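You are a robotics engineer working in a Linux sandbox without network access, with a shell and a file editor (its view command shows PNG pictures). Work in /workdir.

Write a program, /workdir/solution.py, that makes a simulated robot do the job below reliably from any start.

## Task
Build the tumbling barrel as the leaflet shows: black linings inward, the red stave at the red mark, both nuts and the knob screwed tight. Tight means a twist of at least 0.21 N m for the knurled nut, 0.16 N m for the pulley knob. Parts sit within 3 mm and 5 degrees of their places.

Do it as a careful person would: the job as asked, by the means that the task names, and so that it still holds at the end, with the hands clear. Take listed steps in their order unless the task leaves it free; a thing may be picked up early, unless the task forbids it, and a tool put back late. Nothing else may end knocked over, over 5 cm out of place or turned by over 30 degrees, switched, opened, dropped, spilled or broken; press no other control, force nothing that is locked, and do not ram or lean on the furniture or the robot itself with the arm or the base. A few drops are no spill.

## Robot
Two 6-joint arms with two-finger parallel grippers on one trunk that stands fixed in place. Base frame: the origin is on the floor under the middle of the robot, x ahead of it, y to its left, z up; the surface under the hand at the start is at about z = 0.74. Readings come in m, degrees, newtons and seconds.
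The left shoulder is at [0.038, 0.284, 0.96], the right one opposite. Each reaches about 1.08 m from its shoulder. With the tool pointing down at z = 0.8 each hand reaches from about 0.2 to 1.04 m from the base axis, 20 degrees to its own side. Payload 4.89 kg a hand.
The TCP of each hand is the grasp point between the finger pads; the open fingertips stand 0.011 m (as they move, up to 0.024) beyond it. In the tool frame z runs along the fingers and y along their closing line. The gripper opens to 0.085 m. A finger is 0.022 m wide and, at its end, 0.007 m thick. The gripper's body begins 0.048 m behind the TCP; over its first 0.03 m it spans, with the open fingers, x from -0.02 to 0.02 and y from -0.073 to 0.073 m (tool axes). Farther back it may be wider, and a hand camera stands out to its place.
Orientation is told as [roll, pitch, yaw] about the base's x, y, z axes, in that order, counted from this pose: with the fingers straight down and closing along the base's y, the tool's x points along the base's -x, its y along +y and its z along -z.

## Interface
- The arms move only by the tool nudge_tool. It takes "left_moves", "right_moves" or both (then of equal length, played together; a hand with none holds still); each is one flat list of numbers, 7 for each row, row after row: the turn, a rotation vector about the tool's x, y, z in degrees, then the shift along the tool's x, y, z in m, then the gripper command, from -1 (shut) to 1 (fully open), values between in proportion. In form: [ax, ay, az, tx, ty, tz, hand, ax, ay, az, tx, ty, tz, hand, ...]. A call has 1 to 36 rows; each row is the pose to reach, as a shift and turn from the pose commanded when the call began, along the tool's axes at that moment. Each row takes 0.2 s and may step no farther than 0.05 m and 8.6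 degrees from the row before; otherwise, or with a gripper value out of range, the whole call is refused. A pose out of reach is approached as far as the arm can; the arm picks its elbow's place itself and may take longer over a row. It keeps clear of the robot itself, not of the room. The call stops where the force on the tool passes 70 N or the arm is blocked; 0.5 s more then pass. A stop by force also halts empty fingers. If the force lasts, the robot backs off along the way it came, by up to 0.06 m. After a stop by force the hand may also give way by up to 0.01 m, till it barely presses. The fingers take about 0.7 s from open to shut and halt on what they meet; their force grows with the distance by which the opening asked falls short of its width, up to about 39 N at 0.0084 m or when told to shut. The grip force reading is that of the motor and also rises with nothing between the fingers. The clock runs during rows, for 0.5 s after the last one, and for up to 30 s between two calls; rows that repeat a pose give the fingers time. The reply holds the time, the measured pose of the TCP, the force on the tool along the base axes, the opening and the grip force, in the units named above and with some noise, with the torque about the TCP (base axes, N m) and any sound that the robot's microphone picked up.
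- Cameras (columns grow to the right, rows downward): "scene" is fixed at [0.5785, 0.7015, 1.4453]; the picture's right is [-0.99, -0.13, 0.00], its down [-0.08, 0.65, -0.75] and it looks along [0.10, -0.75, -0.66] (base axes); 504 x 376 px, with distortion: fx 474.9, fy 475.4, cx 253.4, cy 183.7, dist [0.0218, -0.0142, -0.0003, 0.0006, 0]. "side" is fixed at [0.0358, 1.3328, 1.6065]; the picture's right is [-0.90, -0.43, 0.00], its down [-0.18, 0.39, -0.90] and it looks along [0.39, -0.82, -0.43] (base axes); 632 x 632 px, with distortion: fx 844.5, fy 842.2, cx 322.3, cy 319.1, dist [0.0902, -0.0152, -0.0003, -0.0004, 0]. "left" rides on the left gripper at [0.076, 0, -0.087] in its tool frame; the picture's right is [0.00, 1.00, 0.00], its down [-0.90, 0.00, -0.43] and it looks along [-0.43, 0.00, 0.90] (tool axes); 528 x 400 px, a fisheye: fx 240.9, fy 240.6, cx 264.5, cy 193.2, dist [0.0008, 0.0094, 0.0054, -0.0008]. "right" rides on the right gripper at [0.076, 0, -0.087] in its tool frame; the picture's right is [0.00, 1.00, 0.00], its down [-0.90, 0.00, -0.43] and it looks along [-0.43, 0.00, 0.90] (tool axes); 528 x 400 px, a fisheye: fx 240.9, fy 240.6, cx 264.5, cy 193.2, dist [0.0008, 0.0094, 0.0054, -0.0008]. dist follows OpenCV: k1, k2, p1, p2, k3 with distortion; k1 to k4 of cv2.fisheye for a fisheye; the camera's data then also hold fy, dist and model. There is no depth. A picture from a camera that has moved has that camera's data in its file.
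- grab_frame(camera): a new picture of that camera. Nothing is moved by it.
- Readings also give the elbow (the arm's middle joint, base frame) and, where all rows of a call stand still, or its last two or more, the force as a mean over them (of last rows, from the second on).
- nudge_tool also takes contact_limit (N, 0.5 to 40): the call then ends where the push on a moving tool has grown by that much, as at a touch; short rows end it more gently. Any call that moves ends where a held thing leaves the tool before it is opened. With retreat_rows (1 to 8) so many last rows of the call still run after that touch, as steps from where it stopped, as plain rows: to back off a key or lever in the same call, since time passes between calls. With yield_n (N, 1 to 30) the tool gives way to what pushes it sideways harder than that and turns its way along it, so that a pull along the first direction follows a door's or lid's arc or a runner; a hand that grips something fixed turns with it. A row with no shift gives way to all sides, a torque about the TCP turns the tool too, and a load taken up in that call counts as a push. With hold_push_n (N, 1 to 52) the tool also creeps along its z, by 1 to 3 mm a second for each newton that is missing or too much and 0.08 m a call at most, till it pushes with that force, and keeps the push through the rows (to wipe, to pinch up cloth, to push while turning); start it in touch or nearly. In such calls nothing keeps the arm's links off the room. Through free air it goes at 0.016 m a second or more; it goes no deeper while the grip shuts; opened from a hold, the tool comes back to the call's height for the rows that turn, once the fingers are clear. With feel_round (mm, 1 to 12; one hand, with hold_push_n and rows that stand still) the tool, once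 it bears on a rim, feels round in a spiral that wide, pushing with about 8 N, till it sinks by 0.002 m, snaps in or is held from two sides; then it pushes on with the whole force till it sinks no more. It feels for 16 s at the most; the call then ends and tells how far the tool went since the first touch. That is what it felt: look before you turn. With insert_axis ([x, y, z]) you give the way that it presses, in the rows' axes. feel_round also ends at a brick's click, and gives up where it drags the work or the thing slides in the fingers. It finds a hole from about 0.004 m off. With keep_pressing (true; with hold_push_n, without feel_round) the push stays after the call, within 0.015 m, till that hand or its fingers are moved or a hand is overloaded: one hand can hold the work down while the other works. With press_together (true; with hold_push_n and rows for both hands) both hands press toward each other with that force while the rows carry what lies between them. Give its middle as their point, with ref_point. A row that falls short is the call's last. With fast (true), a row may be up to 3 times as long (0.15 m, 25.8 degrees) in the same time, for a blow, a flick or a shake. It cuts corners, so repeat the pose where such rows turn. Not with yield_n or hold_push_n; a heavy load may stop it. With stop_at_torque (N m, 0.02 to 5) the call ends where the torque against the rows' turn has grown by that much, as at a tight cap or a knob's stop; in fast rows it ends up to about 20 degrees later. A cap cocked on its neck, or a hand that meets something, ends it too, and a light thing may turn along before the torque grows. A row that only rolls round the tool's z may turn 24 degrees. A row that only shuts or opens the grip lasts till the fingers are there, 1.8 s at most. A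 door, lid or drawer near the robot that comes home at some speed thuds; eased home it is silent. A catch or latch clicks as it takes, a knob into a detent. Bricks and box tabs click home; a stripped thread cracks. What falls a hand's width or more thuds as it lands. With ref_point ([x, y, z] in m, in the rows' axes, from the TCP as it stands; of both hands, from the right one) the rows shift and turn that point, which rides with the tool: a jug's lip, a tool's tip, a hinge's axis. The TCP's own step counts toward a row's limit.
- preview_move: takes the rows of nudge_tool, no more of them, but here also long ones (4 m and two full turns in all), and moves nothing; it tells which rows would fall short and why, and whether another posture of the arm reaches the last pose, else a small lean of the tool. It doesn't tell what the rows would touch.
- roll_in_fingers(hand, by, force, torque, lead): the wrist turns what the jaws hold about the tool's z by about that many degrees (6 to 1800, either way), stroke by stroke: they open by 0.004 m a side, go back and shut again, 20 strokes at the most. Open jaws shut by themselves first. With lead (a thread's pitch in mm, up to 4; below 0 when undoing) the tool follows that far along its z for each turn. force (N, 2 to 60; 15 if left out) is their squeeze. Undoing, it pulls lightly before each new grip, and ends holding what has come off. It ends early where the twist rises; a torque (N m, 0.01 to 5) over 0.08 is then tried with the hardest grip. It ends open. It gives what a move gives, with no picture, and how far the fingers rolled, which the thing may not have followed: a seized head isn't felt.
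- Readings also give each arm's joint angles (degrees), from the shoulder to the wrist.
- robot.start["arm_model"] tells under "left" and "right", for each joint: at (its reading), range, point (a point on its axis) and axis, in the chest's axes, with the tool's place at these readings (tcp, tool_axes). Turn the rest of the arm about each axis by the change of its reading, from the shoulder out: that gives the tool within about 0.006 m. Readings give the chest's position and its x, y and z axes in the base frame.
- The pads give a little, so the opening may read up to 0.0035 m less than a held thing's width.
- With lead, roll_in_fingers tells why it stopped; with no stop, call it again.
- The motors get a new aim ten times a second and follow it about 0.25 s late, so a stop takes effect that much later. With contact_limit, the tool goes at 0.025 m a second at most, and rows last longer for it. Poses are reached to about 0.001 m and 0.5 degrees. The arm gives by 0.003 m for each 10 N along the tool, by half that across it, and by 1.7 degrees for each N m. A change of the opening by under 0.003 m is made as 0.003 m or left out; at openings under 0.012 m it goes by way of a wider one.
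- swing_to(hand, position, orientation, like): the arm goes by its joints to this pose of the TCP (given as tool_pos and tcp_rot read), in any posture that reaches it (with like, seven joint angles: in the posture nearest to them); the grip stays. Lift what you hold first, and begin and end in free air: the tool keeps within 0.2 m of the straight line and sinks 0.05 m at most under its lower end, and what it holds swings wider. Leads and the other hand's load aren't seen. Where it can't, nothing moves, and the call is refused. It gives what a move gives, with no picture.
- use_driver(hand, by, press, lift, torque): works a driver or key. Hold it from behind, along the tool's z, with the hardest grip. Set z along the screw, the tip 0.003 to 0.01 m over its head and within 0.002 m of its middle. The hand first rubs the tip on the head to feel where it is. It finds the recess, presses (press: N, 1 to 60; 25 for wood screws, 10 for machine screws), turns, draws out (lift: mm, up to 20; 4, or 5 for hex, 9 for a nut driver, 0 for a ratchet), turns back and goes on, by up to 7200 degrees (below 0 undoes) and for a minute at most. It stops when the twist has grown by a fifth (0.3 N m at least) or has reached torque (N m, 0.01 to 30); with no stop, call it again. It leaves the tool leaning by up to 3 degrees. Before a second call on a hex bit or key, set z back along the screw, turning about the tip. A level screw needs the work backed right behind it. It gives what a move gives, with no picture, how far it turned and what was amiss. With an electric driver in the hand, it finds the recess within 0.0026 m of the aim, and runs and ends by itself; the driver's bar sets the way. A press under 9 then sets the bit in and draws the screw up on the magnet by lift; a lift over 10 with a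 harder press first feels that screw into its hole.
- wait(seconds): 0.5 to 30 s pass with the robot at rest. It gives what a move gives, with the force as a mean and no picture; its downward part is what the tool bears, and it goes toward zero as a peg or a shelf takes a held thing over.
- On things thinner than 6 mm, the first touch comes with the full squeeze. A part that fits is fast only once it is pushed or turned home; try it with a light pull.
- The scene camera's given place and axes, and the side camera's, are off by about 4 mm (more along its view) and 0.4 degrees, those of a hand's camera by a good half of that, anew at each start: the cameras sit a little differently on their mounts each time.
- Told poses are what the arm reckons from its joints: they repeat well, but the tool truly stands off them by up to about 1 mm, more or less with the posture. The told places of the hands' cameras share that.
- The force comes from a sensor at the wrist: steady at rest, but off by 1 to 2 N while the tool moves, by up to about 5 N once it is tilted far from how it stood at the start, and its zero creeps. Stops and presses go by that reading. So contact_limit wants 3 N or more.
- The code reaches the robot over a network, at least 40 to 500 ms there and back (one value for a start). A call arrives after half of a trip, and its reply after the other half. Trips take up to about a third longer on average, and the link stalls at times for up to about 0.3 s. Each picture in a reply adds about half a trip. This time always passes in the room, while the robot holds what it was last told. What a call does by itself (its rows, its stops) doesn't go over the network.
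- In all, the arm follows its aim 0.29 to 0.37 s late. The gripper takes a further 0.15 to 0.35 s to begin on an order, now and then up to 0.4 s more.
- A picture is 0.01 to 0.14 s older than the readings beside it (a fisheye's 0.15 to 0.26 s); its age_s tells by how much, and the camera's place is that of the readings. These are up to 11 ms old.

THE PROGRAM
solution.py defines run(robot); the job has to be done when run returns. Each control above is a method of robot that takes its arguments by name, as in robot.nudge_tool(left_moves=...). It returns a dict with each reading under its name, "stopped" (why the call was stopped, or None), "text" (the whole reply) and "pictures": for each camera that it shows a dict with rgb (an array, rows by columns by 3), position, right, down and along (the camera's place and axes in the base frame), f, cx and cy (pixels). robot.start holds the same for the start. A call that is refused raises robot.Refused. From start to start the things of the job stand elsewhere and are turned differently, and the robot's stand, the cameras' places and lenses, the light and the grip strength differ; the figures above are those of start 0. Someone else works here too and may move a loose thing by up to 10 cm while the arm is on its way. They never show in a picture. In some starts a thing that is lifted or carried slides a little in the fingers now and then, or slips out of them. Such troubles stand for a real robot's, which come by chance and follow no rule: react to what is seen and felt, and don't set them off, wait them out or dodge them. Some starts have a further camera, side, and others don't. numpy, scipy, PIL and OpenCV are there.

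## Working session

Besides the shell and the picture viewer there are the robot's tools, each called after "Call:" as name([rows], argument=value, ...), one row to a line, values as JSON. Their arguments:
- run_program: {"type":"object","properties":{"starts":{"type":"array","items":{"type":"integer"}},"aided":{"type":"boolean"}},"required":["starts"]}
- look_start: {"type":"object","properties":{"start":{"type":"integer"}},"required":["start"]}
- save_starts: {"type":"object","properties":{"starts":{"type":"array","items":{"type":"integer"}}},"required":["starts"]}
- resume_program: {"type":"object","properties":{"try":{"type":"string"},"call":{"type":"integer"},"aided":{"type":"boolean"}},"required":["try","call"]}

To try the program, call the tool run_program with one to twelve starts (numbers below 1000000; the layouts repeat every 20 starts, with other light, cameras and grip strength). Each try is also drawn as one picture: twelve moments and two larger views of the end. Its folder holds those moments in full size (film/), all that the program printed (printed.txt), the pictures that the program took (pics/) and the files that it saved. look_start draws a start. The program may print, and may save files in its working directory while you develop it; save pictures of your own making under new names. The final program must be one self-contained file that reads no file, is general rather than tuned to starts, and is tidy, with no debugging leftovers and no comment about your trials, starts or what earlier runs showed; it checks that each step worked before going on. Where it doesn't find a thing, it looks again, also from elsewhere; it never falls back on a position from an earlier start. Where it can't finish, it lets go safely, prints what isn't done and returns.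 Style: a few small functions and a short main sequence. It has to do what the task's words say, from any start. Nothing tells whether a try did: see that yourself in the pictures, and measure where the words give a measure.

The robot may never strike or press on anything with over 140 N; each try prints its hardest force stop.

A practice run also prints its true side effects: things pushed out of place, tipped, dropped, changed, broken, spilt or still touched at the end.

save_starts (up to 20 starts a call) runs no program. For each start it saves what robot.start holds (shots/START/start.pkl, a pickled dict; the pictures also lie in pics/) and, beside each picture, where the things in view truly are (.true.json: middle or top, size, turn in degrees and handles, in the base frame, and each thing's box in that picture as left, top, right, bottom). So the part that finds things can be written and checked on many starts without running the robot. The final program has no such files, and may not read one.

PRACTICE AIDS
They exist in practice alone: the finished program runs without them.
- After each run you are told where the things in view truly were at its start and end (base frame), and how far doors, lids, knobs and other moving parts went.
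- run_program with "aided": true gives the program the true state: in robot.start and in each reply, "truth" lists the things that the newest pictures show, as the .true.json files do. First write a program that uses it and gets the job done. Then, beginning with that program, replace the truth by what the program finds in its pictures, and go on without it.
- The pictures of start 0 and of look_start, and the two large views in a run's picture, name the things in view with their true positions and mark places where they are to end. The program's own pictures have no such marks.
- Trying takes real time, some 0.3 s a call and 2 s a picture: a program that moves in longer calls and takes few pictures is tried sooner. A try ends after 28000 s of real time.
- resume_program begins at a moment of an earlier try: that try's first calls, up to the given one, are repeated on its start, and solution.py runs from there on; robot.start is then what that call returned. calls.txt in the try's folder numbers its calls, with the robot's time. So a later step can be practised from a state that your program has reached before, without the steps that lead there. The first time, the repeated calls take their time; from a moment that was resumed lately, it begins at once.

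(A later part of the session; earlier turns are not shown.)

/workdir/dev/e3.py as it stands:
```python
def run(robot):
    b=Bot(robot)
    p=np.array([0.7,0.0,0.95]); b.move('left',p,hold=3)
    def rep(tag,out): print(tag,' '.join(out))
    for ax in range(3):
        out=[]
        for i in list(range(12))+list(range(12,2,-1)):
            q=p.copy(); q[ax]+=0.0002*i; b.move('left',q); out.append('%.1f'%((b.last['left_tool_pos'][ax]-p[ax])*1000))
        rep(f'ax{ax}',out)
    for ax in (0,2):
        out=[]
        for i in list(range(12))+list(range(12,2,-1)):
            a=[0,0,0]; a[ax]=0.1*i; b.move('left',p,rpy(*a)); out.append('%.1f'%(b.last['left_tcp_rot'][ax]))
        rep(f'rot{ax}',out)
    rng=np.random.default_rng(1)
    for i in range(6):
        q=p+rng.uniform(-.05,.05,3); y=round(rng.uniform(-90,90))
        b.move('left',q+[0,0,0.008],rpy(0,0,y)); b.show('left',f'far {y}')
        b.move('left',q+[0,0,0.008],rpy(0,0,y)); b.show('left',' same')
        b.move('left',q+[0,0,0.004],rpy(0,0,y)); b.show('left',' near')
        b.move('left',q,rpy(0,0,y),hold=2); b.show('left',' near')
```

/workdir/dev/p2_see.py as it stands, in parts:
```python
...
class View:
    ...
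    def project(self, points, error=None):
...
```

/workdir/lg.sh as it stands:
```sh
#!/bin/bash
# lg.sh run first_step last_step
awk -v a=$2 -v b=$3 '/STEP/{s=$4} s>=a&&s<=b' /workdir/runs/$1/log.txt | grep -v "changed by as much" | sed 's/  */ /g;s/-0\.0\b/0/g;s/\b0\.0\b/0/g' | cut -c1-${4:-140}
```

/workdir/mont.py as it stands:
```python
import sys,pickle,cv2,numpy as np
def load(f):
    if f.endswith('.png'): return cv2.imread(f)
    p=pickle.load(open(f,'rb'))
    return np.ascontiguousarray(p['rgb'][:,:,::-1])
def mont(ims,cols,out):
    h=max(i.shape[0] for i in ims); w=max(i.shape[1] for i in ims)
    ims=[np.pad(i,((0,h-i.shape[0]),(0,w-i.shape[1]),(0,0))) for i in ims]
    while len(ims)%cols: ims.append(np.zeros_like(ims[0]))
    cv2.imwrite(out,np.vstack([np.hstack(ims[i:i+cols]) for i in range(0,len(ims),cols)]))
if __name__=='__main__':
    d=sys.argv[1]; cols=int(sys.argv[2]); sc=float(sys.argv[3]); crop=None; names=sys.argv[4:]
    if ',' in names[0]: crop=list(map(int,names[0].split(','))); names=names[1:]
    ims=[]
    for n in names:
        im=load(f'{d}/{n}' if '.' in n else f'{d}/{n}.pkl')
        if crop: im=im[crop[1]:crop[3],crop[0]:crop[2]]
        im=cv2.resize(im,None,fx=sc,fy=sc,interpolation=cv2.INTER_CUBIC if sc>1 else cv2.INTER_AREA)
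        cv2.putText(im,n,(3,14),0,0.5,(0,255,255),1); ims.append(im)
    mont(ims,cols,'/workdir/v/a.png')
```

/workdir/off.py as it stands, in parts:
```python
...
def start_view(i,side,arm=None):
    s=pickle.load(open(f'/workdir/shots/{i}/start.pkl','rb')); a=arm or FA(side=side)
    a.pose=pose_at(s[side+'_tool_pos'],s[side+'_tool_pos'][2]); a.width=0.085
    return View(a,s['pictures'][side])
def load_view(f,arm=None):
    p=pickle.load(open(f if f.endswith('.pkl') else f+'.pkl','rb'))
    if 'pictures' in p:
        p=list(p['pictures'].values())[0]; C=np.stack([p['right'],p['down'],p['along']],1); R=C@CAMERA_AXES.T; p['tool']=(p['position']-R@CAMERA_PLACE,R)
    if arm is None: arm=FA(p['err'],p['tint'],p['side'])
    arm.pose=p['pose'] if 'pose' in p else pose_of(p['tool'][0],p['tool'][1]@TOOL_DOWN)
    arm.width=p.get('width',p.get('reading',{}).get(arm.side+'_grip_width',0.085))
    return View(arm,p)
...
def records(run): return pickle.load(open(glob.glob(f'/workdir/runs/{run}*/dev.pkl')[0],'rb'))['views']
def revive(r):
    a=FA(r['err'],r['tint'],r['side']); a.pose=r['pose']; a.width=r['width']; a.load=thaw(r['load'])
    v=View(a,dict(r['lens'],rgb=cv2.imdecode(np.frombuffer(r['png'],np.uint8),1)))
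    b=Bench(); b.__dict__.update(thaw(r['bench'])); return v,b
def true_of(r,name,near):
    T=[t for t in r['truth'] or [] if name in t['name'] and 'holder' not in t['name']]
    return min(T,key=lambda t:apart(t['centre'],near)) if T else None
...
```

Call:
run_program(starts=[0,1,4,5,7,9], aided=true)

```text
start 0: the program ran to its end; ended at 990 s after 541 calls; force stops 0; side effects: barrel nut is still touched; picture: runs/019_start0/film.png
truly, at the start (base frame, m): barrel foot middle [0.779, -0.047, 0.824], turned -89.0 degrees; barrel stave middle [0.669, 0.235, 0.806], turned 103.0 degrees; barrel stave middle [0.717, 0.246, 0.806], turned 103.0 degrees; barrel stave middle [0.766, 0.258, 0.806], turned 103.0 degrees; barrel stave middle [0.815, 0.269, 0.806], turned 103.0 degrees; red hatch stave middle [0.686, 0.157, 0.806], turned 103.0 degrees; barrel stave middle [0.735, 0.168, 0.806], turned 103.0 degrees; barrel stave middle [0.784, 0.18, 0.806], turned 103.0 degrees; barrel stave middle [0.833, 0.191, 0.806], turned 103.0 degrees; lifter bar middle [0.688, 0.307, 0.8], turned -77.0 degrees; lifter bar middle [0.766, 0.324, 0.8], turned -77.0 degrees; barrel top plate middle [0.841, -0.343, 0.776], turned -87.0 degrees; nylon spacer middle [0.591, 0.014, 0.744], turned 117.0 degrees; nylon spacer middle [0.688, -0.197, 0.744], turned 82.0 degrees; belt pulley middle [0.597, -0.475, 0.748], turned -9.0 degrees; knurled nut middle [0.695, -0.352, 0.746], turned -25.0 degrees
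truly, at the end (base frame, m): barrel foot middle [0.715, -0.013, 0.824], turned -89.0 degrees; barrel stave middle [0.693, -0.072, 0.812], turned 158.0 degrees; barrel stave middle [0.774, -0.036, 0.812], turned -112.0 degrees; barrel stave middle [0.739, 0.045, 0.812], turned -21.0 degrees; barrel stave middle [0.657, 0.01, 0.812], turned 68.0 degrees; red hatch stave middle [0.658, -0.038, 0.812], turned 113.0 degrees; barrel stave middle [0.74, -0.071, 0.812], turned -157.0 degrees; barrel stave middle [0.773, 0.013, 0.812], turned -67.0 degrees; barrel stave middle [0.691, 0.045, 0.812], turned 24.0 degrees; lifter bar middle [0.715, 0.017, 0.806], turned -89.0 degrees; lifter bar middle [0.716, -0.043, 0.806], turned -89.0 degrees; barrel top plate middle [0.715, -0.013, 0.9], turned -89.0 degrees; nylon spacer middle [0.716, -0.098, 0.886], turned 122.0 degrees; nylon spacer middle [0.714, 0.071, 0.886], turned 64.0 degrees; belt pulley middle [0.597, -0.475, 0.748], turned -9.0 degrees; knurled nut middle [0.7, -0.315, 0.754], turned 0.0 degrees
a spacer: the fingers missed the spacer; trying again
a nut: stopped in row 8 (right hand): the held thing left the tool; the commanded pose is now the measured one; trying again
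a nut: the fingers missed the nut; trying again
a nut: the fingers missed the nut; trying again
Stopped: the fingers missed the nut. Not done: a nut, tightening a nut, tightening a nut, tightening a nut, tightening a nut, tightening a nut, the pulley, the knob, clearing the right hand.
calls 541 t 989.6 views 85

start 1: the program ran to its end; ended at 2403 s after 1697 calls; force stops 0; side effects: barrel nut is still touched; picture: runs/019_start1/film.png
truly, at the start (base frame, m): barrel foot middle [0.775, -0.012, 0.824], turned 13.0 degrees; barrel stave middle [0.699, 0.302, 0.806], turned 75.0 degrees; barrel stave middle [0.747, 0.289, 0.806], turned 75.0 degrees; barrel stave middle [0.796, 0.276, 0.806], turned 75.0 degrees; barrel stave middle [0.844, 0.262, 0.806], turned 75.0 degrees; red hatch stave middle [0.678, 0.225, 0.806], turned 75.0 degrees; barrel stave middle [0.726, 0.212, 0.806], turned 75.0 degrees; barrel stave middle [0.774, 0.198, 0.806], turned 75.0 degrees; barrel stave middle [0.823, 0.185, 0.806], turned 75.0 degrees; lifter bar middle [0.75, 0.355, 0.8], turned -105.0 degrees; lifter bar middle [0.827, 0.334, 0.8], turned -105.0 degrees; barrel top plate middle [0.84, -0.261, 0.776], turned -93.0 degrees; nylon spacer middle [0.582, -0.089, 0.744], turned 71.0 degrees; nylon spacer middle [0.593, 0.078, 0.744], turned 22.0 degrees; belt pulley middle [0.625, -0.447, 0.748], turned 70.0 degrees; knurled nut middle [0.623, -0.264, 0.746], turned -84.0 degrees
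truly, at the end (base frame, m): barrel foot middle [0.723, -0.005, 0.824], turned 14.0 degrees; barrel stave middle [0.785, -0.015, 0.812], turned -99.0 degrees; barrel stave middle [0.734, 0.057, 0.812], turned -9.0 degrees; barrel stave middle [0.661, 0.005, 0.812], turned 81.0 degrees; barrel stave middle [0.714, -0.068, 0.812], turned 171.0 degrees; red hatch stave middle [0.761, -0.055, 0.812], turned -144.0 degrees; barrel stave middle [0.774, 0.031, 0.812], turned -54.0 degrees; barrel stave middle [0.687, 0.046, 0.812], turned 36.0 degrees; barrel stave middle [0.672, -0.043, 0.812], turned 126.0 degrees; lifter bar middle [0.694, -0.012, 0.806], turned 13.0 degrees; lifter bar middle [0.752, 0.001, 0.806], turned 14.0 degrees; barrel top plate middle [0.722, -0.006, 0.9], turned 13.0 degrees; nylon spacer middle [0.64, -0.026, 0.886], turned 40.0 degrees; nylon spacer middle [0.806, 0.014, 0.886], turned 46.0 degrees; belt pulley middle [0.625, -0.447, 0.748], turned 70.0 degrees; knurled nut middle [0.64, -0.025, 0.897], turned 14.0 degrees
a spacer: something is in the way to the spacer; trying again
tightening a nut: the nut does not get tight; trying again
tightening a nut: the nut does not get tight; trying again
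tightening a nut: the nut does not get tight; trying again
Stopped: the nut does not get tight. Not done: tightening a nut, tightening a nut, tightening a nut, the pulley, the knob, clearing the right hand.
calls 1697 t 2403.2 views 73

start 4: the program ran to its end; ended at 3288 s after 1856 calls; force stops 0; side effects: barrel nut is still touched; picture: runs/019_start4/film.png
truly, at the start (base frame, m): barrel foot middle [0.845, -0.003, 0.824], turned -104.0 degrees; barrel stave middle [0.688, 0.3, 0.806], turned 75.0 degrees; barrel stave middle [0.737, 0.287, 0.806], turned 75.0 degrees; barrel stave middle [0.785, 0.274, 0.806], turned 75.0 degrees; barrel stave middle [0.833, 0.262, 0.806], turned 75.0 degrees; red hatch stave middle [0.668, 0.223, 0.806], turned 75.0 degrees; barrel stave middle [0.716, 0.21, 0.806], turned 75.0 degrees; barrel stave middle [0.765, 0.197, 0.806], turned 75.0 degrees; barrel stave middle [0.813, 0.184, 0.806], turned 75.0 degrees; lifter bar middle [0.739, 0.354, 0.8], turned -105.0 degrees; lifter bar middle [0.816, 0.333, 0.8], turned -105.0 degrees; barrel top plate middle [0.868, -0.259, 0.776], turned 7.0 degrees; nylon spacer middle [0.706, -0.389, 0.744], turned 106.0 degrees; nylon spacer middle [0.674, -0.061, 0.744], turned 175.0 degrees; belt pulley middle [0.803, -0.472, 0.748], turned -50.0 degrees; knurled nut middle [0.683, -0.183, 0.746], turned 96.0 degrees
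truly, at the end (base frame, m): barrel foot middle [0.713, -0.024, 0.824], turned -107.0 degrees; barrel stave middle [0.674, -0.072, 0.812], turned 141.0 degrees; barrel stave middle [0.762, -0.063, 0.812], turned -129.0 degrees; barrel stave middle [0.752, 0.026, 0.812], turned -39.0 degrees; barrel stave middle [0.664, 0.016, 0.812], turned 51.0 degrees; red hatch stave middle [0.651, -0.03, 0.812], turned 96.0 degrees; barrel stave middle [0.721, -0.086, 0.812], turned -174.0 degrees; barrel stave middle [0.776, -0.017, 0.812], turned -84.0 degrees; barrel stave middle [0.707, 0.039, 0.812], turned 6.0 degrees; lifter bar middle [0.722, 0.005, 0.806], turned -107.0 degrees; lifter bar middle [0.705, -0.052, 0.806], turned -107.0 degrees; barrel top plate middle [0.713, -0.023, 0.9], turned 73.0 degrees; nylon spacer middle [0.688, -0.105, 0.886], turned 145.0 degrees; nylon spacer middle [0.739, 0.058, 0.886], turned -174.0 degrees; belt pulley middle [0.803, -0.472, 0.748], turned -50.0 degrees; knurled nut middle [0.689, -0.105, 0.897], turned -129.0 degrees
tightening a nut: the nut does not get tight; trying again
tightening a nut: the nut does not get tight; trying again
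tightening a nut: the nut does not get tight; trying again
Stopped: the nut does not get tight. Not done: tightening a nut, tightening a nut, tightening a nut, the pulley, the knob, clearing the right hand.
calls 1856 t 3287.5 views 106

start 5: the program ran to its end; ended at 2572 s after 1785 calls; force stops 0; side effects: barrel nut is still touched; picture: runs/019_start5/film.png
truly, at the start (base frame, m): barrel foot middle [0.607, 0.003, 0.824], turned -93.0 degrees; barrel stave middle [0.563, 0.249, 0.806], turned 113.0 degrees; barrel stave middle [0.609, 0.269, 0.806], turned 113.0 degrees; barrel stave middle [0.655, 0.289, 0.806], turned 113.0 degrees; barrel stave middle [0.701, 0.308, 0.806], turned 113.0 degrees; red hatch stave middle [0.595, 0.176, 0.806], turned 113.0 degrees; barrel stave middle [0.641, 0.195, 0.806], turned 113.0 degrees; barrel stave middle [0.687, 0.215, 0.806], turned 113.0 degrees; barrel stave middle [0.733, 0.235, 0.806], turned 113.0 degrees; lifter bar middle [0.57, 0.323, 0.8], turned -67.0 degrees; lifter bar middle [0.643, 0.354, 0.8], turned -67.0 degrees; barrel top plate middle [0.669, -0.254, 0.776], turned -110.0 degrees; nylon spacer middle [0.768, 0.085, 0.744], turned -141.0 degrees; nylon spacer middle [0.407, 0.027, 0.744], turned -179.0 degrees; belt pulley middle [0.559, -0.456, 0.748], turned 29.0 degrees; knurled nut middle [0.462, -0.158, 0.746], turned -72.0 degrees
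truly, at the end (base frame, m): barrel foot middle [0.607, 0.004, 0.824], turned -95.0 degrees; barrel stave middle [0.578, -0.052, 0.812], turned 152.0 degrees; barrel stave middle [0.663, -0.025, 0.812], turned -117.0 degrees; barrel stave middle [0.636, 0.06, 0.812], turned -28.0 degrees; barrel stave middle [0.551, 0.033, 0.812], turned 62.0 degrees; red hatch stave middle [0.547, -0.015, 0.812], turned 108.0 degrees; barrel stave middle [0.625, -0.056, 0.812], turned -163.0 degrees; barrel stave middle [0.667, 0.022, 0.812], turned -72.0 degrees; barrel stave middle [0.588, 0.064, 0.812], turned 17.0 degrees; lifter bar middle [0.609, 0.034, 0.806], turned -95.0 degrees; lifter bar middle [0.604, -0.025, 0.806], turned -94.0 degrees; barrel top plate middle [0.607, 0.005, 0.9], turned -96.0 degrees; nylon spacer middle [0.599, -0.08, 0.886], turned -110.0 degrees; nylon spacer middle [0.615, 0.089, 0.886], turned 131.0 degrees; belt pulley middle [0.559, -0.456, 0.748], turned 29.0 degrees; knurled nut middle [0.6, -0.08, 0.897], turned -36.0 degrees
tightening a nut: the nut does not get tight; trying again
tightening a nut: the nut does not get tight; trying again
tightening a nut: the nut does not get tight; trying again
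Stopped: the nut does not get tight. Not done: tightening a nut, tightening a nut, tightening a nut, the pulley, the knob, clearing the right hand.
calls 1785 t 2571.6 views 64

start 7: the program ran to its end; ended at 3309 s after 2166 calls; force stops 0; side effects: barrel nut is still touched; picture: runs/019_start7/film.png
truly, at the start (base frame, m): barrel foot middle [0.86, -0.002, 0.824], turned -100.0 degrees; barrel stave middle [0.709, 0.33, 0.806], turned 59.0 degrees; barrel stave middle [0.752, 0.305, 0.806], turned 59.0 degrees; barrel stave middle [0.795, 0.279, 0.806], turned 59.0 degrees; barrel stave middle [0.838, 0.253, 0.806], turned 59.0 degrees; red hatch stave middle [0.668, 0.262, 0.806], turned 59.0 degrees; barrel stave middle [0.711, 0.236, 0.806], turned 59.0 degrees; barrel stave middle [0.754, 0.21, 0.806], turned 59.0 degrees; barrel stave middle [0.796, 0.184, 0.806], turned 59.0 degrees; lifter bar middle [0.773, 0.368, 0.8], turned -121.0 degrees; lifter bar middle [0.841, 0.327, 0.8], turned -121.0 degrees; barrel top plate middle [0.85, -0.255, 0.776], turned -90.0 degrees; nylon spacer middle [0.634, -0.217, 0.744], turned 30.0 degrees; nylon spacer middle [0.691, -0.176, 0.744], turned 157.0 degrees; belt pulley middle [0.907, -0.531, 0.748], turned -167.0 degrees; knurled nut middle [0.678, -0.093, 0.746], turned -6.0 degrees
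truly, at the end (base frame, m): barrel foot middle [0.712, -0.004, 0.824], turned -101.0 degrees; barrel stave middle [0.677, -0.056, 0.812], turned 146.0 degrees; barrel stave middle [0.764, -0.04, 0.812], turned -124.0 degrees; barrel stave middle [0.747, 0.048, 0.812], turned -34.0 degrees; barrel stave middle [0.659, 0.031, 0.812], turned 56.0 degrees; red hatch stave middle [0.65, -0.016, 0.812], turned 101.0 degrees; barrel stave middle [0.725, -0.066, 0.812], turned -169.0 degrees; barrel stave middle [0.774, 0.009, 0.812], turned -79.0 degrees; barrel stave middle [0.701, 0.058, 0.812], turned 11.0 degrees; lifter bar middle [0.717, 0.025, 0.806], turned -101.0 degrees; lifter bar middle [0.706, -0.033, 0.806], turned -101.0 degrees; barrel top plate middle [0.712, -0.005, 0.9], turned -102.0 degrees; nylon spacer middle [0.729, 0.079, 0.886], turned 7.0 degrees; nylon spacer middle [0.695, -0.087, 0.886], turned 112.0 degrees; belt pulley middle [0.907, -0.531, 0.748], turned -167.0 degrees; knurled nut middle [0.728, 0.079, 0.897], turned 91.0 degrees
a nut: stopped in row 3 (right hand): the held thing left the tool; the commanded pose is now the measured one; trying again
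tightening a nut: the nut does not get tight; trying again
tightening a nut: the nut does not get tight; trying again
tightening a nut: the nut does not get tight; trying again
tightening a nut: the nut does not get tight; trying again
tightening a nut: the nut does not get tight; trying again
Stopped: the nut does not get tight. Not done: tightening a nut, tightening a nut, tightening a nut, the pulley, the knob, clearing the right hand.
calls 2166 t 3309.3 views 88

start 9: the program ran to its end; ended at 1147 s after 631 calls; force stops 0; side effects: none; picture: runs/019_start9/film.png
truly, at the start (base frame, m): barrel foot middle [0.715, -0.054, 0.824], turned -79.0 degrees; barrel stave middle [0.566, 0.2, 0.806], turned 101.0 degrees; barrel stave middle [0.615, 0.21, 0.806], turned 101.0 degrees; barrel stave middle [0.664, 0.219, 0.806], turned 101.0 degrees; barrel stave middle [0.713, 0.229, 0.806], turned 101.0 degrees; red hatch stave middle [0.581, 0.122, 0.806], turned 101.0 degrees; barrel stave middle [0.63, 0.131, 0.806], turned 101.0 degrees; barrel stave middle [0.679, 0.141, 0.806], turned 101.0 degrees; barrel stave middle [0.728, 0.15, 0.806], turned 101.0 degrees; lifter bar middle [0.588, 0.271, 0.8], turned -79.0 degrees; lifter bar middle [0.666, 0.286, 0.8], turned -79.0 degrees; barrel top plate middle [0.728, -0.308, 0.776], turned -171.0 degrees; nylon spacer middle [0.554, -0.309, 0.744], turned -122.0 degrees; nylon spacer middle [0.493, -0.443, 0.744], turned -144.0 degrees; belt pulley middle [0.836, -0.536, 0.748], turned 161.0 degrees; knurled nut middle [0.55, -0.367, 0.746], turned -73.0 degrees
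truly, at the end (base frame, m): barrel foot middle [0.697, -0.042, 0.824], turned -79.0 degrees; barrel stave middle [0.683, -0.103, 0.812], turned 168.0 degrees; barrel stave middle [0.759, -0.054, 0.812], turned -102.0 degrees; barrel stave middle [0.71, 0.019, 0.812], turned -12.0 degrees; barrel stave middle [0.635, -0.029, 0.812], turned 78.0 degrees; red hatch stave middle [0.644, -0.076, 0.812], turned 123.0 degrees; barrel stave middle [0.731, -0.094, 0.812], turned -147.0 degrees; barrel stave middle [0.749, -0.007, 0.812], turned -57.0 degrees; barrel stave middle [0.662, 0.011, 0.812], turned 33.0 degrees; lifter bar middle [0.691, -0.012, 0.806], turned -79.0 degrees; lifter bar middle [0.702, -0.071, 0.806], turned -79.0 degrees; barrel top plate middle [0.698, -0.042, 0.9], turned -79.0 degrees; nylon spacer middle [0.712, -0.125, 0.886], turned -156.0 degrees; nylon spacer middle [0.681, 0.042, 0.886], turned -98.0 degrees; belt pulley middle [0.836, -0.536, 0.748], turned 161.0 degrees; knurled nut middle [0.712, -0.125, 0.899], turned 109.0 degrees
tightening a nut: the barrel is not to be seen; trying again
tightening a nut: the barrel is not to be seen; trying again
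tightening a nut: the barrel is not to be seen; trying again
Stopped: the barrel is not to be seen. Not done: tightening a nut, tightening a nut, tightening a nut, tightening a nut, tightening a nut, the pulley, the knob, clearing the right hand.
calls 631 t 1147.0 views 105
```

```bash
cd /workdir; python3 moves.py $(ls runs | grep ^019)
```

```text
019_start0
  spacer new place [0.581 0.114 0.744] view 10 1 bringing the foot within reach measure_barrel
  barrel foot moved [-64.  34.   0.] yaw 0.0 between views 13 and 14 1 bringing the foot within reach measure_barrel
  spacer new place [0.632 0.16  0.744] view 49 16 a spacer measure_barrel
  knurled nut moved [0. 6. 0.] yaw 8.0 between views 68 and 69 18 a nut measure_barrel
  knurled nut moved [ 0. -5.  0.] yaw 0.0 between views 76 and 77 18 a nut measure_barrel
019_start1
  barrel foot moved [-52.   7.   0.] yaw 1.0 between views 9 and 10 1 bringing the foot within reach measure_barrel
019_start4
  spacer new place [ 0.634 -0.261  0.744] view 10 1 bringing the foot within reach measure_barrel
  barrel foot moved [-123.    1.    0.] yaw 1.0 between views 13 and 14 1 bringing the foot within reach measure_barrel
  barrel foot moved [ -8. -21.   0.] yaw -2.0 between views 76 and 77 21 tightening a nut measure_barrel
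  red hatch stave moved [ -9. -19.   0.] yaw -2.0 between views 76 and 77 21 tightening a nut measure_barrel
019_start5
019_start7
  knurled nut moved [-50. 240.   0.] yaw 14.0 between views 9 and 10 1 bringing the foot within reach measure_barrel
  barrel foot moved [-138.    2.    0.] yaw 1.0 between views 13 and 14 1 bringing the foot within reach measure_barrel
  barrel foot moved [-6. -3.  0.] yaw 1.0 between views 45 and 46 15 a spacer pick_up
019_start9
  barrel foot moved [-19.  12.   0.] yaw 0.0 between views 9 and 10 1 bringing the foot within reach measure_barrel
```

```bash
cd /workdir && cat > turns.sh <<'E'
#!/bin/bash
/workdir/lg.sh $1 $2 $3 | grep -v -E "plan_grasp|close_on|look|KEY" | awk '/turn yaw/{printf "%s/%s ", $5,$9; next} /twist/{printf "(%s) ",$4; next} /grip/{printf "g%s ",$4; next} {print}' | cut -c1-${4:-700}
E
chmod +x turns.sh; ./turns.sh 019_start5 17 21 900 | head -30; grep -h -E "KEY|SOUND" runs/019_start*/log.txt | cut -d' ' -f3- | cut -c1-100 | sort | uniq -c | sort -rn | head
```

```text
307 578 STEP 17 a nut
310 584 search sight m0.92 d [1.1 0.8 0|0 0 0] at [451.1 -386.7 740.0|0 0 0]
g0.0279 319 602 fit barrel_has_moved m0.60 d [-0.1 -0.4 0|0 0 0.7] 
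(0.018) 330 616 feel press_home [-0.2 -0.3 12.2|0 0 0.2] F [ 0. -1.8 -0.3] w 0.0279
331 618 feel press_home [0 -0.3 4.7|-0.2 0.1 0] F [ 1.2 -1. 0.4] w 0.0279
-122/0.04 g0.0276 -123/0.02 g0.0272 -123/0.03 g0.0279 -123/0.02 g0.0276 -123/0.04 g0.0272 -68/0.02 365 690 STEP 18 a nut
370 698 search sight m0.85 d [2.8 -0.4 0|0 0 0] at [462.8 -157.9 740.0|0 0 0]
g0.0279 379 714 fit barrel_has_moved m0.63 d [-0.6 0.1 0|0 0 -0.3] 
(0.013) 390 729 feel press_home [-0.3 0.1 12.2|0.1 -0.1 0.1] F [ 1.1 -1.4 -0.7] w 0.0279
391 731 feel press_home [-0.2 -0.7 4.2|-0.2 0.1 0] F [ 1.2 -1.1 0. ] w 0.0279
-135/0.03 g0.0272 -135/0.03 g0.0276 -135/0.03 g0.0279 -135/0.05 g0.0272 -135/0.03 g0.0276 -79/0.03 423 800 STEP 19 tightening a nut
427 810 fit barrel_has_moved m0.61 d [0 -0.3 0|0 0 0.9] 
(0.013) 437 823 feel tighten_nut [-0.2 -0.2 0.3|0 -0.2 -0.1] F [ 1.8 -0.4 0.1] w 0.0416
g0.0279 157/0.04 128/0.04 98/0.03 68/0.04 37/0.03 7/0.04 -22/0.04 -53/0.03 -83/0.04 -113/0.05 g0.0279 157/0.05 127/0.07 98/0.35 (0.232) 461 857 STEP 20 tightening a nut
464 862 fit barrel_has_moved m0.71 d [-0.2 0.3 0|0 0 0.3] 
(0.006) 474 875 feel tighten_nut [0.1 0.1 0|0.1 0 -0.1] F [ 1.2 -0.1 -0.1] w 0.042
g0.0279 170/0.06 140/0.03 110/0.02 80/0.03 50/0.03 20/0.03 -10/0.04 -40/0.04 -70/0.05 -100/0.06 -130/0.08 (0.043) g0.0276 145/0.09 (0.028) 115/0.10 (0.028) 85/0.14 (0.045) 55/0.21 (0.068) 26/0.35 (0.125) 21/0.35 (0.100) 16/0.41 (0.118) 11/0.38 (0.105) 6/0.37 (0.110) 1/0.30 (0.085) -30/0.44 (0.140) 551 973 STEP 21 tightening a nut
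554 981 fit barrel_has_moved m0.68 d [0.1 -0.1 0|0 0 0.1] 
(0.005) 564 995 feel tighten_nut [-0.2 0 0.7|-0.3 0 -0.1] F [ 0.5 -0.2 -0.5] w 0.0416
g0.0279 183/0.28 (0.077) 153/0.22 (0.065) 123/0.42 (0.128) 95/0.39 (0.130) 68/0.46 (0.152) 44/0.33 (0.070) 14/0.29 (0.073) -16/0.27 (0.090) -47/0.24 (0.122) -76/0.11 (0.005) -105/0.09 (-0.020) g0.0276 158/0.47 (0.147) 133/0.16 (0.080) 103/0.11 (-0.008) 73/0.09 (0.005) 43/0.10 (-0.092) 13/0.09 (-0.050) -17/0.09 (-0.035) -47/0.09 (-0.028) -77/0.08 (-0.025) -107/0.10 (-0.007) g0.0272 158/0.38 (0.163) 136/0.21 (0.088) 106/0.23 (0.088) 75/0.21 (0.053) 46/0.23 (-0.025) 15/0.24 (0.020) -14/0.24 (0.110) -45/0.22 (0.120) -74/0.26 (0.120) -103/0.28 (0.120) g0.0272 158/0.06 128/0.10 (0.033) 98/0.15 (0.048) 69/0.13 (-0.068) 38/0.10 (-0.102) 8/0.11 (-0.050) -22/0.09 (-0.035) -52/0.11 (-0.023) -82/0.15 (0.015) -112/0.14 (0.020) g0.0272 158/0.12 (-0.055) 128/0.10 (-0.033) 98/0.16 (0.007) 68/0.16 (-0.002) 38/0.17 (-0.055) 7/0.16 (-0.062) -22/0.17 (0.030) -52/0.17 (0.042) -82/0.17 (0.045) 845 1358 fit me
845 1358 recover -> None
848 1364 fit barrel_has_moved m0.62 d [0.5 -0.4 0|0 0 0.1] 
(0.010) 858 1377 feel tighten_nut [-0.1 0 -0.4|0.1 -0.2 0] F [ 0.7 -0.8 -0.3] w 0.0412
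g0.0276 183/0.27 (0.098) 153/0.25 (0.130) 124/0.10 (0.015) 94/0.10 (0.040) 64/0.09 (-0.013) 34/0.09 (-0.068) 4/0.10 (-0.058) -26/0.08 (-0.005) -56/0.09 (-0.035) -86/0.09 (-0.025) -116/0.09 (-0.080) g0.0276 158/0.19 (0.125) 129/0.23 (0.125) 100/0.25 (0.122) 70/0.27 (0.055) 40/0.27 (0.033) 10/0.26 (-0.002) -20/0.27 (0.152) -44/0.38 (0.147) -70/0.46 (0.200) -87/0.18 (0.065) -117/0.19 (0.000) g0.0279 158/0.28 (0.158) 134/0.37 (0.175) 114/0.45 (0.163) 90/0.17 (0.030) 60/0.17 (-0.045) 30/0.15 (-0.015) 0/0.16 (0.038) -30/0.17 (0.077) -60/0.17 (0.010) -90/0.19 (0.038) -120/0.17 (0.042) g0.0279 158/0.32 (0.133) 130/0.36 (0.143) 104/0.47 (0.210) 88/0.12 (0.077) 59/0.17 (-0.013) 28/0.19 (0.055) -1/0.21 (-0.010) -31/0.20 (0.092) -62/0.18 (0.070) -91/0.21 (0.065) -121/0.21 (0.015) g0.0279 158/0.38 (0.128) 129/0.42 (0.163) 107/0.53 (0.212) 92/0.30 (0.120) 61/0.30 (-0.002) 32/0.31 (0.092) 1/0.31 (0.105
1149 1753 recover -> None
1154 1761 fit barrel_has_moved m0.59 d [0 -0.2 0|0 0 0] 
(0.003) 1164 1774 feel tighten_nut [0.2 0.2 -0.1|-0.1 -0.1 0] F [ 0.9 -1.1 -0.6] w 0.042
g0.0276 183/0.35 (0.170) 163/0.54 (0.230) 152/0.36 (0.193) 135/0.36 (0.230) 125/0.42 (0.202) 109/0.10 (-0.050) 79/0.09 (-0.055) 49/0.10 (-0.053) 20/0.09 (-0.155) -10/0.09 (-0.092) -41/0.10 (-0.033) -71/0.09 (-0.088) -101/0.10 (-0.030) g0.0276 158/0.48 (0.210) 144/0.24 (0.170) 124/0.41 (0.188) 106/0.25 (0.100) 76/0.22 (0.105) 46/0.20 (-0.062) 16/0.22 (-0.050) -14/0.21 (0.020) -44/0.17 (0.045) -74/0.13 (0.000) -104/0.15 (-0.010) g0.0276 158/0.56 (0.245) 150/0.39 (0.178) 131/0.42 (0.227) 120/0.38 (0.208) 106/0.10 (-0.048) 75/0.09 (-0.055) 45/0.09 (-0.117) 15/0.09 (-0.128) -15/0.09 (-0.058) -45/0.09 (-0.033) -75/0.09 (-0.083) -105/0.09 (-0.035) g0.0276 158/0.37 (0.227) 147/0.36 (0.175) 128/0.37 (0.207) 113/0.35 (0.233) 103/0.18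 (0.098) 73/0.19 (0.100) 43/0.17 (-0.070) 13/0.20 (-0.050) -17/0.12 (-0.025) -47/0.17 (0.050) -77/0.20 (0.095) -107/0.16 (0.003) g0.0272 158/0.42 (0.183) 139/0.27 (0.0
1490 2191 recover -> None
1493 2197 fit barrel_has_moved m0.66 d [0.4 -0.7 0|0 0 0.1] 
      6    KEY taken 
      6    KEY stopped in row 27 (right hand) the force on the tool changed by as much as was asked; the com
      6    KEY stopped in row 14 (left hand) the force on the tool changed by as much as was asked; the comm
      6    KEY right joints allow a turn about the tool's z of [180.0, -170.0]
      6    KEY left joints allow a turn about the tool's z of [180.0, -160.0]
      5    KEY stopped in row 7 (right hand) the force on the tool changed by as much as was asked; the comm
      4    KEY stopped in row 7 (left hand) the force on the tool changed by as much as was asked; the comma
      4    KEY stopped in row 4 (right hand) the force on the tool changed by as much as was asked; the comm
      4    KEY stopped in row 2 (right hand) the force on the tool changed by as much as was asked; the comm
      4    KEY stopped in row 18 (right hand) the force on the tool changed by as much as was asked; the com
```

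```bash
cd /workdir && ./lg.sh 019_start0 16 18 190 | grep -v -E "KEY|turn yaw|twist|measure_barrel|overview|find_large|grip 0.027" | head -60
```

```text
321 605 STEP 16 a spacer
321 605 plan_grasp -> [581.5 114.8 764.9|0 0 10.0]
326 612 look 48 pick_up [581.4 114.4 824.4|0 -0.1 10.2] 
326 612 search sight m0.66 d [0.2 -0.2 0|0 0 0] at [581.8 114.5 740.0|0 0 0]
328 616 feel close_on [0.6 0 -0.4|0 -0.1 0.2] F [0. 0.4 0.6] w 0.0436
329 617 grip 0 F [-0.2 0.5 0.6]
341 638 recover -> None
361 667 loose nut[ 695. -353.] nut[ 593. -400.] pulley[ 598. -475.] knob[ 870. -488.] spacer[633. 160.]
361 667 plan_grasp -> [632.5 160.0 764.9|0 0 10.0]
366 675 look 56 pick_up [631.9 160.1 824.7|-0.1 -0.2 10.1] 
366 675 search sight m0.78 d [0.7 0.4 0|0 0 0] at [633.2 160.4 740.0|0 0 0]
368 679 feel close_on [-0.1 0.7 -0.4|-0.1 -0.2 0.1] F [-1. 1.3 0.6] w 0.044
369 681 grip 0.0211 F [-1.3 1.3 0.8]
373 688 look 57 line_up [715.9 -97.8 999.8|0.1 -0.4 15.6] held truth off [-1. 0.1 0.9] tilt 0
373 688 fit barrel_has_moved m0.66 d [0.1 0.5 0|0 0 0.2] 
377 697 feel press_home [0.4 -0.1 4.1|0.1 -0.2 -0.1] F [-0.1 0.5 0.7] w 0.0211
379 699 STEP 17 a nut
379 699 plan_grasp -> [592.5 -400.0 764.8|0 0 -50.0]
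384 707 look 58 pick_up [592.6 -400.5 824.9|-0.2 -0.1 -49.7] 
384 707 search sight m0.93 d [1.5 -0.8 0|0 0 0] at [594.0 -400.8 740.0|0 0 0]
386 711 feel close_on [0.3 -0.2 -0.1|-0.2 -0.1 0.3] F [-0.6 0.9 0.3] w 0.0493
394 726 look 59 line_up [713.7 72.6 999.3|0.3 0.2 176.0] held truth off [ -11.6 426.2 -232.8] tilt 0
394 726 fit barrel_has_moved m0.65 d [-0.3 -0.3 0|0 0 1.0] 
407 745 feel press_home [-0.5 -0.1 4.3|0.2 0 0.1] F [-0.9 1.3 1.6] w 0.0279
414 758 grip 0.0268 F [-0.5 2.2 0.1]
429 793 grip 0.0268 F [0. 0. 0.6]
437 810 STEP 18 a nut
437 810 plan_grasp -> [695.0 -352.5 764.8|0 0 -10.0]
442 818 look 60 pick_up [695.2 -352.9 824.0|0.2 0 -10.1] 
442 818 search sight m0.90 d [0.5 1.0 0|0 0 0] at [695.5 -351.5 740.0|0 0 0]
444 822 feel close_on [0.3 0.3 -0.6|0.2 0 -0.1] F [-0.4 0.3 0.8] w 0.0495
445 824 grip 0.0268 F [-0.4 0.7 1. ]
447 828 STOP stopped in row 8 (right hand): the held thing left the tool; the commanded pose is now the measured one
447 828 SOUND heard: thud
459 848 recover -> None
471 867 loose pulley[ 598. -475.] knob[ 870. -488.] nut[ 700. -320.]
471 867 plan_grasp -> [700.0 -320.0 764.8|0 0 0]
474 874 look 68 pick_up [699.5 -319.7 824.9|-0.1 0.1 0] 
474 874 search sight m0.45 d [5.4 9.5 0|0 0 0] at [705.4 -310.5 740.0|0 0 0]
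476 878 feel close_on [-0.1 -0.4 -0.2|-0.1 0.1 0] F [-0.7 0.8 0.5] w 0.0499
477 879 grip 0.0128 F [-0.8 0.8 0.2]
489 901 recover -> None
505 925 loose pulley[ 598. -475.] knob[ 870. -488.] nut[ 700. -315.]
505 925 plan_grasp -> [700.0 -315.0 764.8|0 0 0]
508 931 look 76 pick_up [699.7 -314.9 824.9|0 0 0.1] 
508 931 search sight m0.44 d [-0.9 -1.4 0|0 0 0] at [699.1 -316.4 740.0|0 0 0]
510 935 feel close_on [-0.1 0.1 0.1|0 0 0.1] F [-0.6 0.5 0.3] w 0.0499
511 937 grip 0.0128 F [-0.8 1. 1.1]
523 958 recover -> None
535 977 loose pulley[ 598. -475.] knob[ 870. -488.] nut[ 700. -320.]
535 977 plan_grasp -> [700.0 -320.0 764.8|0 0 0]
538 984 look 84 pick_up [700.3 -320.3 825.3|0.1 0.2 -0.1] 
538 984 search sight m0.53 d [-9.1 5.7 0|0 0 0] at [690.9 -314.3 740.0|0 0 0]
540 988 feel close_on [0.5 0 0.2|0.1 0.2 -0.1] F [-0.5 0.4 0.7] w 0.0493
541 990 grip 0.0128 F [-0.4 0.8 0.7]
```

```bash
cd /workdir && grep -h "held truth" runs/019_start*/log.txt | awk '{s=$0; sub(/.*off \[/,"",s); gsub(/\]/," ",s); split(s,a," "); if (a[1]^2>3 || a[2]^2>3 || a[3]^2>3 || a[5]>1) print FILENAME,$0}' | cut -c1-140 | grep -v -E "[ -][0-9]{3}\.[0-9]? " | head -20;  ./lg.sh 019_start7 17 18 190 | grep -v -E "KEY|turn yaw|twist|measure_barrel|overview|find_large|grip 0.027" | head -24; ./lg.sh 019_start9 19 19 | head -12;  ./lg.sh 019_start1 15 16 | grep -v -E "KEY|measure_barrel|overview|find_large" | head -32
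```

```text
- 424 764  look 57 line_up [803.0 17.8 999.9|0.2 -0.2 169.7] held truth off [152.3  72.4 -82.9] tilt 0
- 326 723  look 47 line_up [742.0 82.6 1000.6|-0.3 -0.3 26.7] held truth off [-0.1 -0.4  3.2] tilt 0
- 275 560  look 40 line_up [667.6 32.3 1039.8|-0.1 0.2 58.5] held truth off [ 0.2 -0.6 -3.8] tilt 0
- 298 530  look 46 measure_barrel [673.0 -9.0 1049.9|0.2 0.2 -54.0] held truth off [-3.  -0.4  0.3] tilt 0
- 303 536  look 47 measure_barrel [662.0 -62.4 1049.9|-0.1 0.0 30.8] held truth off [-3.7  0.2  0.3] tilt 0
- 306 541  look 48 measure_barrel [713.8 -77.8 1050.0|-0.3 0.1 115.6] held truth off [-3.7  0.2  0.2] tilt 0
385 808 STEP 17 a nut
385 808 plan_grasp -> [625.0 -352.5 764.8|0 0 -10.0]
388 813 look 53 pick_up [625.6 -352.4 825.0|-0.2 -0.1 -10.0] 
388 813 search sight m0.93 d [5.3 2.3 0|0 0 0] at [630.3 -350.2 740.0|0 0 0]
390 817 feel close_on [0.3 0.2 0.1|-0.2 -0.1 0] F [-0.7 0.3 0.5] w 0.0499
391 818 grip 0.0282 F [-0.7 0.4 0.4]
392 820 STOP stopped in row 3 (right hand): the held thing left the tool; the commanded pose is now the measured one
404 842 recover -> None
404 842 plan_grasp -> [626.3 147.1 764.8|0 0 -20.0]
409 852 look 57 pick_up [626.3 146.8 825.4|0.2 0.2 -20.2] 
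409 852 search sight m0.90 d [1.0 0.2 0|0 0 0] at [627.3 147.3 740.0|0 0 14.8]
411 856 feel close_on [-0.3 0.1 0.6|0.2 0.2 -0.2] F [-0.6 1.3 1.8] w 0.0493
412 858 grip 0.0282 F [-0.3 1.1 1.2]
416 869 look 58 line_up [728.2 81.0 1000.5|-0.1 -0.3 176.2] held truth off [-1.2 -0.1 0.3] tilt 0
416 869 fit barrel_has_moved m0.49 d [-0.5 -1.2 0|0 0 0.1] 
427 884 feel press_home [-0.4 0.3 4.0|0 -0.1 -0.2] F [-0.3 0.7 0.9] w 0.0282
442 920 grip 0.0282 F [-0.2 1.6 0.7]
455 949 STEP 18 a nut
475 978 loose nut[ 628. -350.] knob[ 925. -403.] pulley[ 905. -530.]
475 978 plan_grasp -> [627.5 -350.0 764.8|0 0 -10.0]
478 984 look 63 pick_up [627.9 -350.1 824.6|-0.2 0.1 -9.8] 
478 984 search sight m0.75 d [2.4 1.4 0|0 0 0] at [629.9 -348.6 740.0|0 0 0]
480 988 feel close_on [0.3 0.5 0.2|-0.2 0.1 0.2] F [-0.2 0.4 -0.1] w 0.0496
481 990 grip 0.0282 F [-0.5 0.7 0.5]
442 793 STEP 19 tightening a nut
448 805 look 56 tighten_nut [681.3 42.5 995.6|-0.1 0.1 181.7] 
448 805 fit barrel_has_moved m0.57 d [1.2 -1.5 0|0 0 1.5] 
451 814 look 57 measure_barrel [673.6 -8.5 1049.9|-0.1 0.2 -54.2] 
456 820 look 58 measure_barrel [662.4 -62.4 1049.6|0.1 0.1 30.5] 
461 827 look 59 measure_barrel [714.4 -77.5 1050.0|-0.1 0.3 115.7] 
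461 827 fit measure_barrel m0.43 d [0.4 -0.3 0|0 0 0.4] 
461 827 search measure_barrel m0.46 d [0.5 0.1 0|0 0 0.7] at [696.9 -41.2 740.0|0 0 281.1]
464 837 look 60 measure_barrel [673.9 -9.3 1050.7|-0.1 0 -54.0] 
469 843 look 61 measure_barrel [662.9 -61.9 1050.0|0.2 0 30.6] 
474 850 look 62 measure_barrel [714.8 -76.5 1049.5|-0.3 0.1 115.7] 
474 850 fit measure_barrel m0.45 d [-0.1 -0.3 0|0 0 -0.1] 
275 512 STEP 15 a spacer
275 512 plan_grasp -> [580.0 -87.5 764.9|0 0 20.0]
280 520 look 42 pick_up [580.4 -87.6 825.3|0 0 20.1] 
280 520 search sight m0.62 d [1.9 -0.9 0|0 0 0] at [581.9 -88.4 740.0|0 0 0]
282 524 feel close_on [-0.2 0 0.2|0 0 0.1] F [-0.1 -0.4 0.3] w 0.0439
283 525 grip 0.0218 F [-0.3 -0.3 0.2]
287 531 look 43 line_up [640.2 -25.8 999.9|-0.1 -0.1 24.1] held truth off [ 0.3 -0.5 0.2] tilt 0
287 531 fit barrel_has_moved m0.58 d [-0.6 0.1 0|0 0 0.5] 
290 534 twist 0.020
291 539 feel press_home [0.2 0.1 4.3|-0.1 -0.1 -0.2] F [ 0.1 -0.3 1.8] w 0.0218
293 542 STEP 16 a spacer
293 542 plan_grasp -> [595.0 82.5 764.9|0 0 -10.0]
298 548 look 44 pick_up [595.2 82.4 824.4|0.1 0.1 -9.9] 
298 548 search sight m0.62 d [-2.1 -3.8 0|0 0 0] at [592.9 78.7 740.0|0 0 0]
300 551 feel close_on [1.9 0.1 32.2|-0.4 -1.2 -0.1] F [-1.2 -0.8 6.5] w 0.0435
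314 573 recover -> None
334 600 loose knob[ 835. -420.] nut[ 623. -263.] spacer[593. 80.] nut[ 618. -205.] pulley[ 623. -445.]
334 600 plan_grasp -> [592.5 80.0 764.9|0 0 -10.0]
339 608 look 52 pick_up [592.1 80.7 825.6|-0.1 0 -10.1] 
339 608 search sight m0.69 d [0.5 -1.3 0|0 0 0] at [593.0 78.7 740.0|0 0 0]
341 611 feel close_on [-0.7 1.0 0.8|-0.1 0 -0.1] F [-0.1 -0.4 0.5] w 0.0432
342 613 grip 0.0221 F [-0.2 -0.3 0.8]
348 621 look 53 line_up [802.3 18.2 1000.6|-0.3 0.1 19.4] held truth off [-0.2 -0.3 1.1] tilt 0
348 621 fit barrel_has_moved m0.72 d [-0.1 -0.1 0|0 0 -0.4] 
353 627 twist 0.020
354 629 feel press_home [0.3 -0.3 28.9|-0.1 0.1 -0.3] F [ 0.5 -0.5 1.3] w 0.0221
355 631 feel press_home [-0.1 0.1 28.8|-0.1 -0.3 -0.1] F [ 0.7 -0.4 1.7] w 0.0221
356 632 feel press_home [0 0 28.8|-0.1 0 0.4] F [ 1.2 -0.9 1.9] w 0.0221
357 637 STOP stopped in row 3 (right hand): it sank and bears again, or is held from two sides; the commanded pose is now the measured one
358 638 feel press_home [0.1 0 4.0|0 0 -0.1] F [-0.5 -0.5 1.2] w 0.0221
```

```bash
cd /workdir && python3 - <<'E'
from off import *
ims=[]
for i in (0,11,15):
    s=pickle.load(open(f'shots/{i}/start.pkl','rb')); p=s['pictures']['scene']
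    R=np.array([p['right'],p['down'],p['along']]); K=np.array([[p['f'],0,p['cx']],[0,p['fy'],p['cy']],[0,0,1]])
    tcp=np.array(s['left_tool_pos'])
    # rectify to the tool's x-z plane
    xs=np.arange(0.12,-0.12,-0.0005); zs=np.arange(0.27,-0.03,-0.0005); X,Z=np.meshgrid(xs,zs)
    P=np.stack([X,0*X,Z],-1)+tcp; q=(P-p['position'])@R.T
    uv=cv2.projectPoints(q.reshape(-1,3),np.zeros(3),np.zeros(3),K,np.array(p['dist']))[0].reshape(*X.shape,2).astype(np.float32)
    im=cv2.remap(np.ascontiguousarray(p['rgb'][:,:,::-1]),uv[...,0],uv[...,1],cv2.INTER_CUBIC); im=(255*(im/255.)**.6).astype(np.uint8)
    for x in np.arange(-.1,.11,.02): cv2.line(im,(int((.12-x)/.0005),0),(int((.12-x)/.0005),600),(0,255,0) if abs(x)<1e-6 else (0,160,0),1)
    for z in np.arange(0,.27,.02): cv2.line(im,(0,int((.27-z)/.0005)),(480,int((.27-z)/.0005)),(0,160,0),1); cv2.putText(im,'%.0f'%(z*1000),(0,int((.27-z)/.0005)),0,.4,(0,255,255))
    ims.append(im); print(p['position'],tcp)
mont(ims,3,'v/a.png')
R=records('019_start0'); ims=[]
def crop(v,P,half,size=380):
    u=v.project(np.array(P)); M=np.array([[size/2/half,0,size/2-u[0]*size/2/half],[0,size/2/half,size/2-u[1]*size/2/half]])
    return cv2.warpAffine(np.ascontiguousarray(v.lens['rgb'][:,:,::-1]),M,(size,size),flags=cv2.INTER_CUBIC)
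for n in (60,65,68,76):
    v,b=revive(R[n]); t=true_of(R[n],'nut',(.7,-.32)); print(t); ims.append(crop(v,t['centre'],40))
mont(ims,4,'v/b.png')
E
```

```text
[0.5785 0.7015 1.4453] [0.5711 0.2037 1.081 ]
[0.5009 0.7247 1.4117] [0.5455 0.2643 1.0835]
[0.8177 0.6828 1.4411] [0.5859 0.2111 1.0592]
{'name': 'knurled nut', 'centre': [0.695, -0.352, 0.746], 'size': [0.028, 0.028, 0.013], 'yaw': -25.0, 'tilt': 0, 'foot_top_z': [0.74, 0.753]}
{'name': 'knurled nut', 'centre': [0.7, -0.317, 0.754], 'size': [0.028, 0.028, 0.013], 'yaw': -8.0, 'tilt': 90, 'foot_top_z': [0.736, 0.772]}
{'name': 'knurled nut', 'centre': [0.7, -0.317, 0.754], 'size': [0.028, 0.028, 0.013], 'yaw': -8.0, 'tilt': 90, 'foot_top_z': [0.736, 0.772]}
{'name': 'knurled nut', 'centre': [0.7, -0.311, 0.754], 'size': [0.028, 0.028, 0.013], 'yaw': 0.0, 'tilt': 90, 'foot_top_z': [0.736, 0.771]}
```

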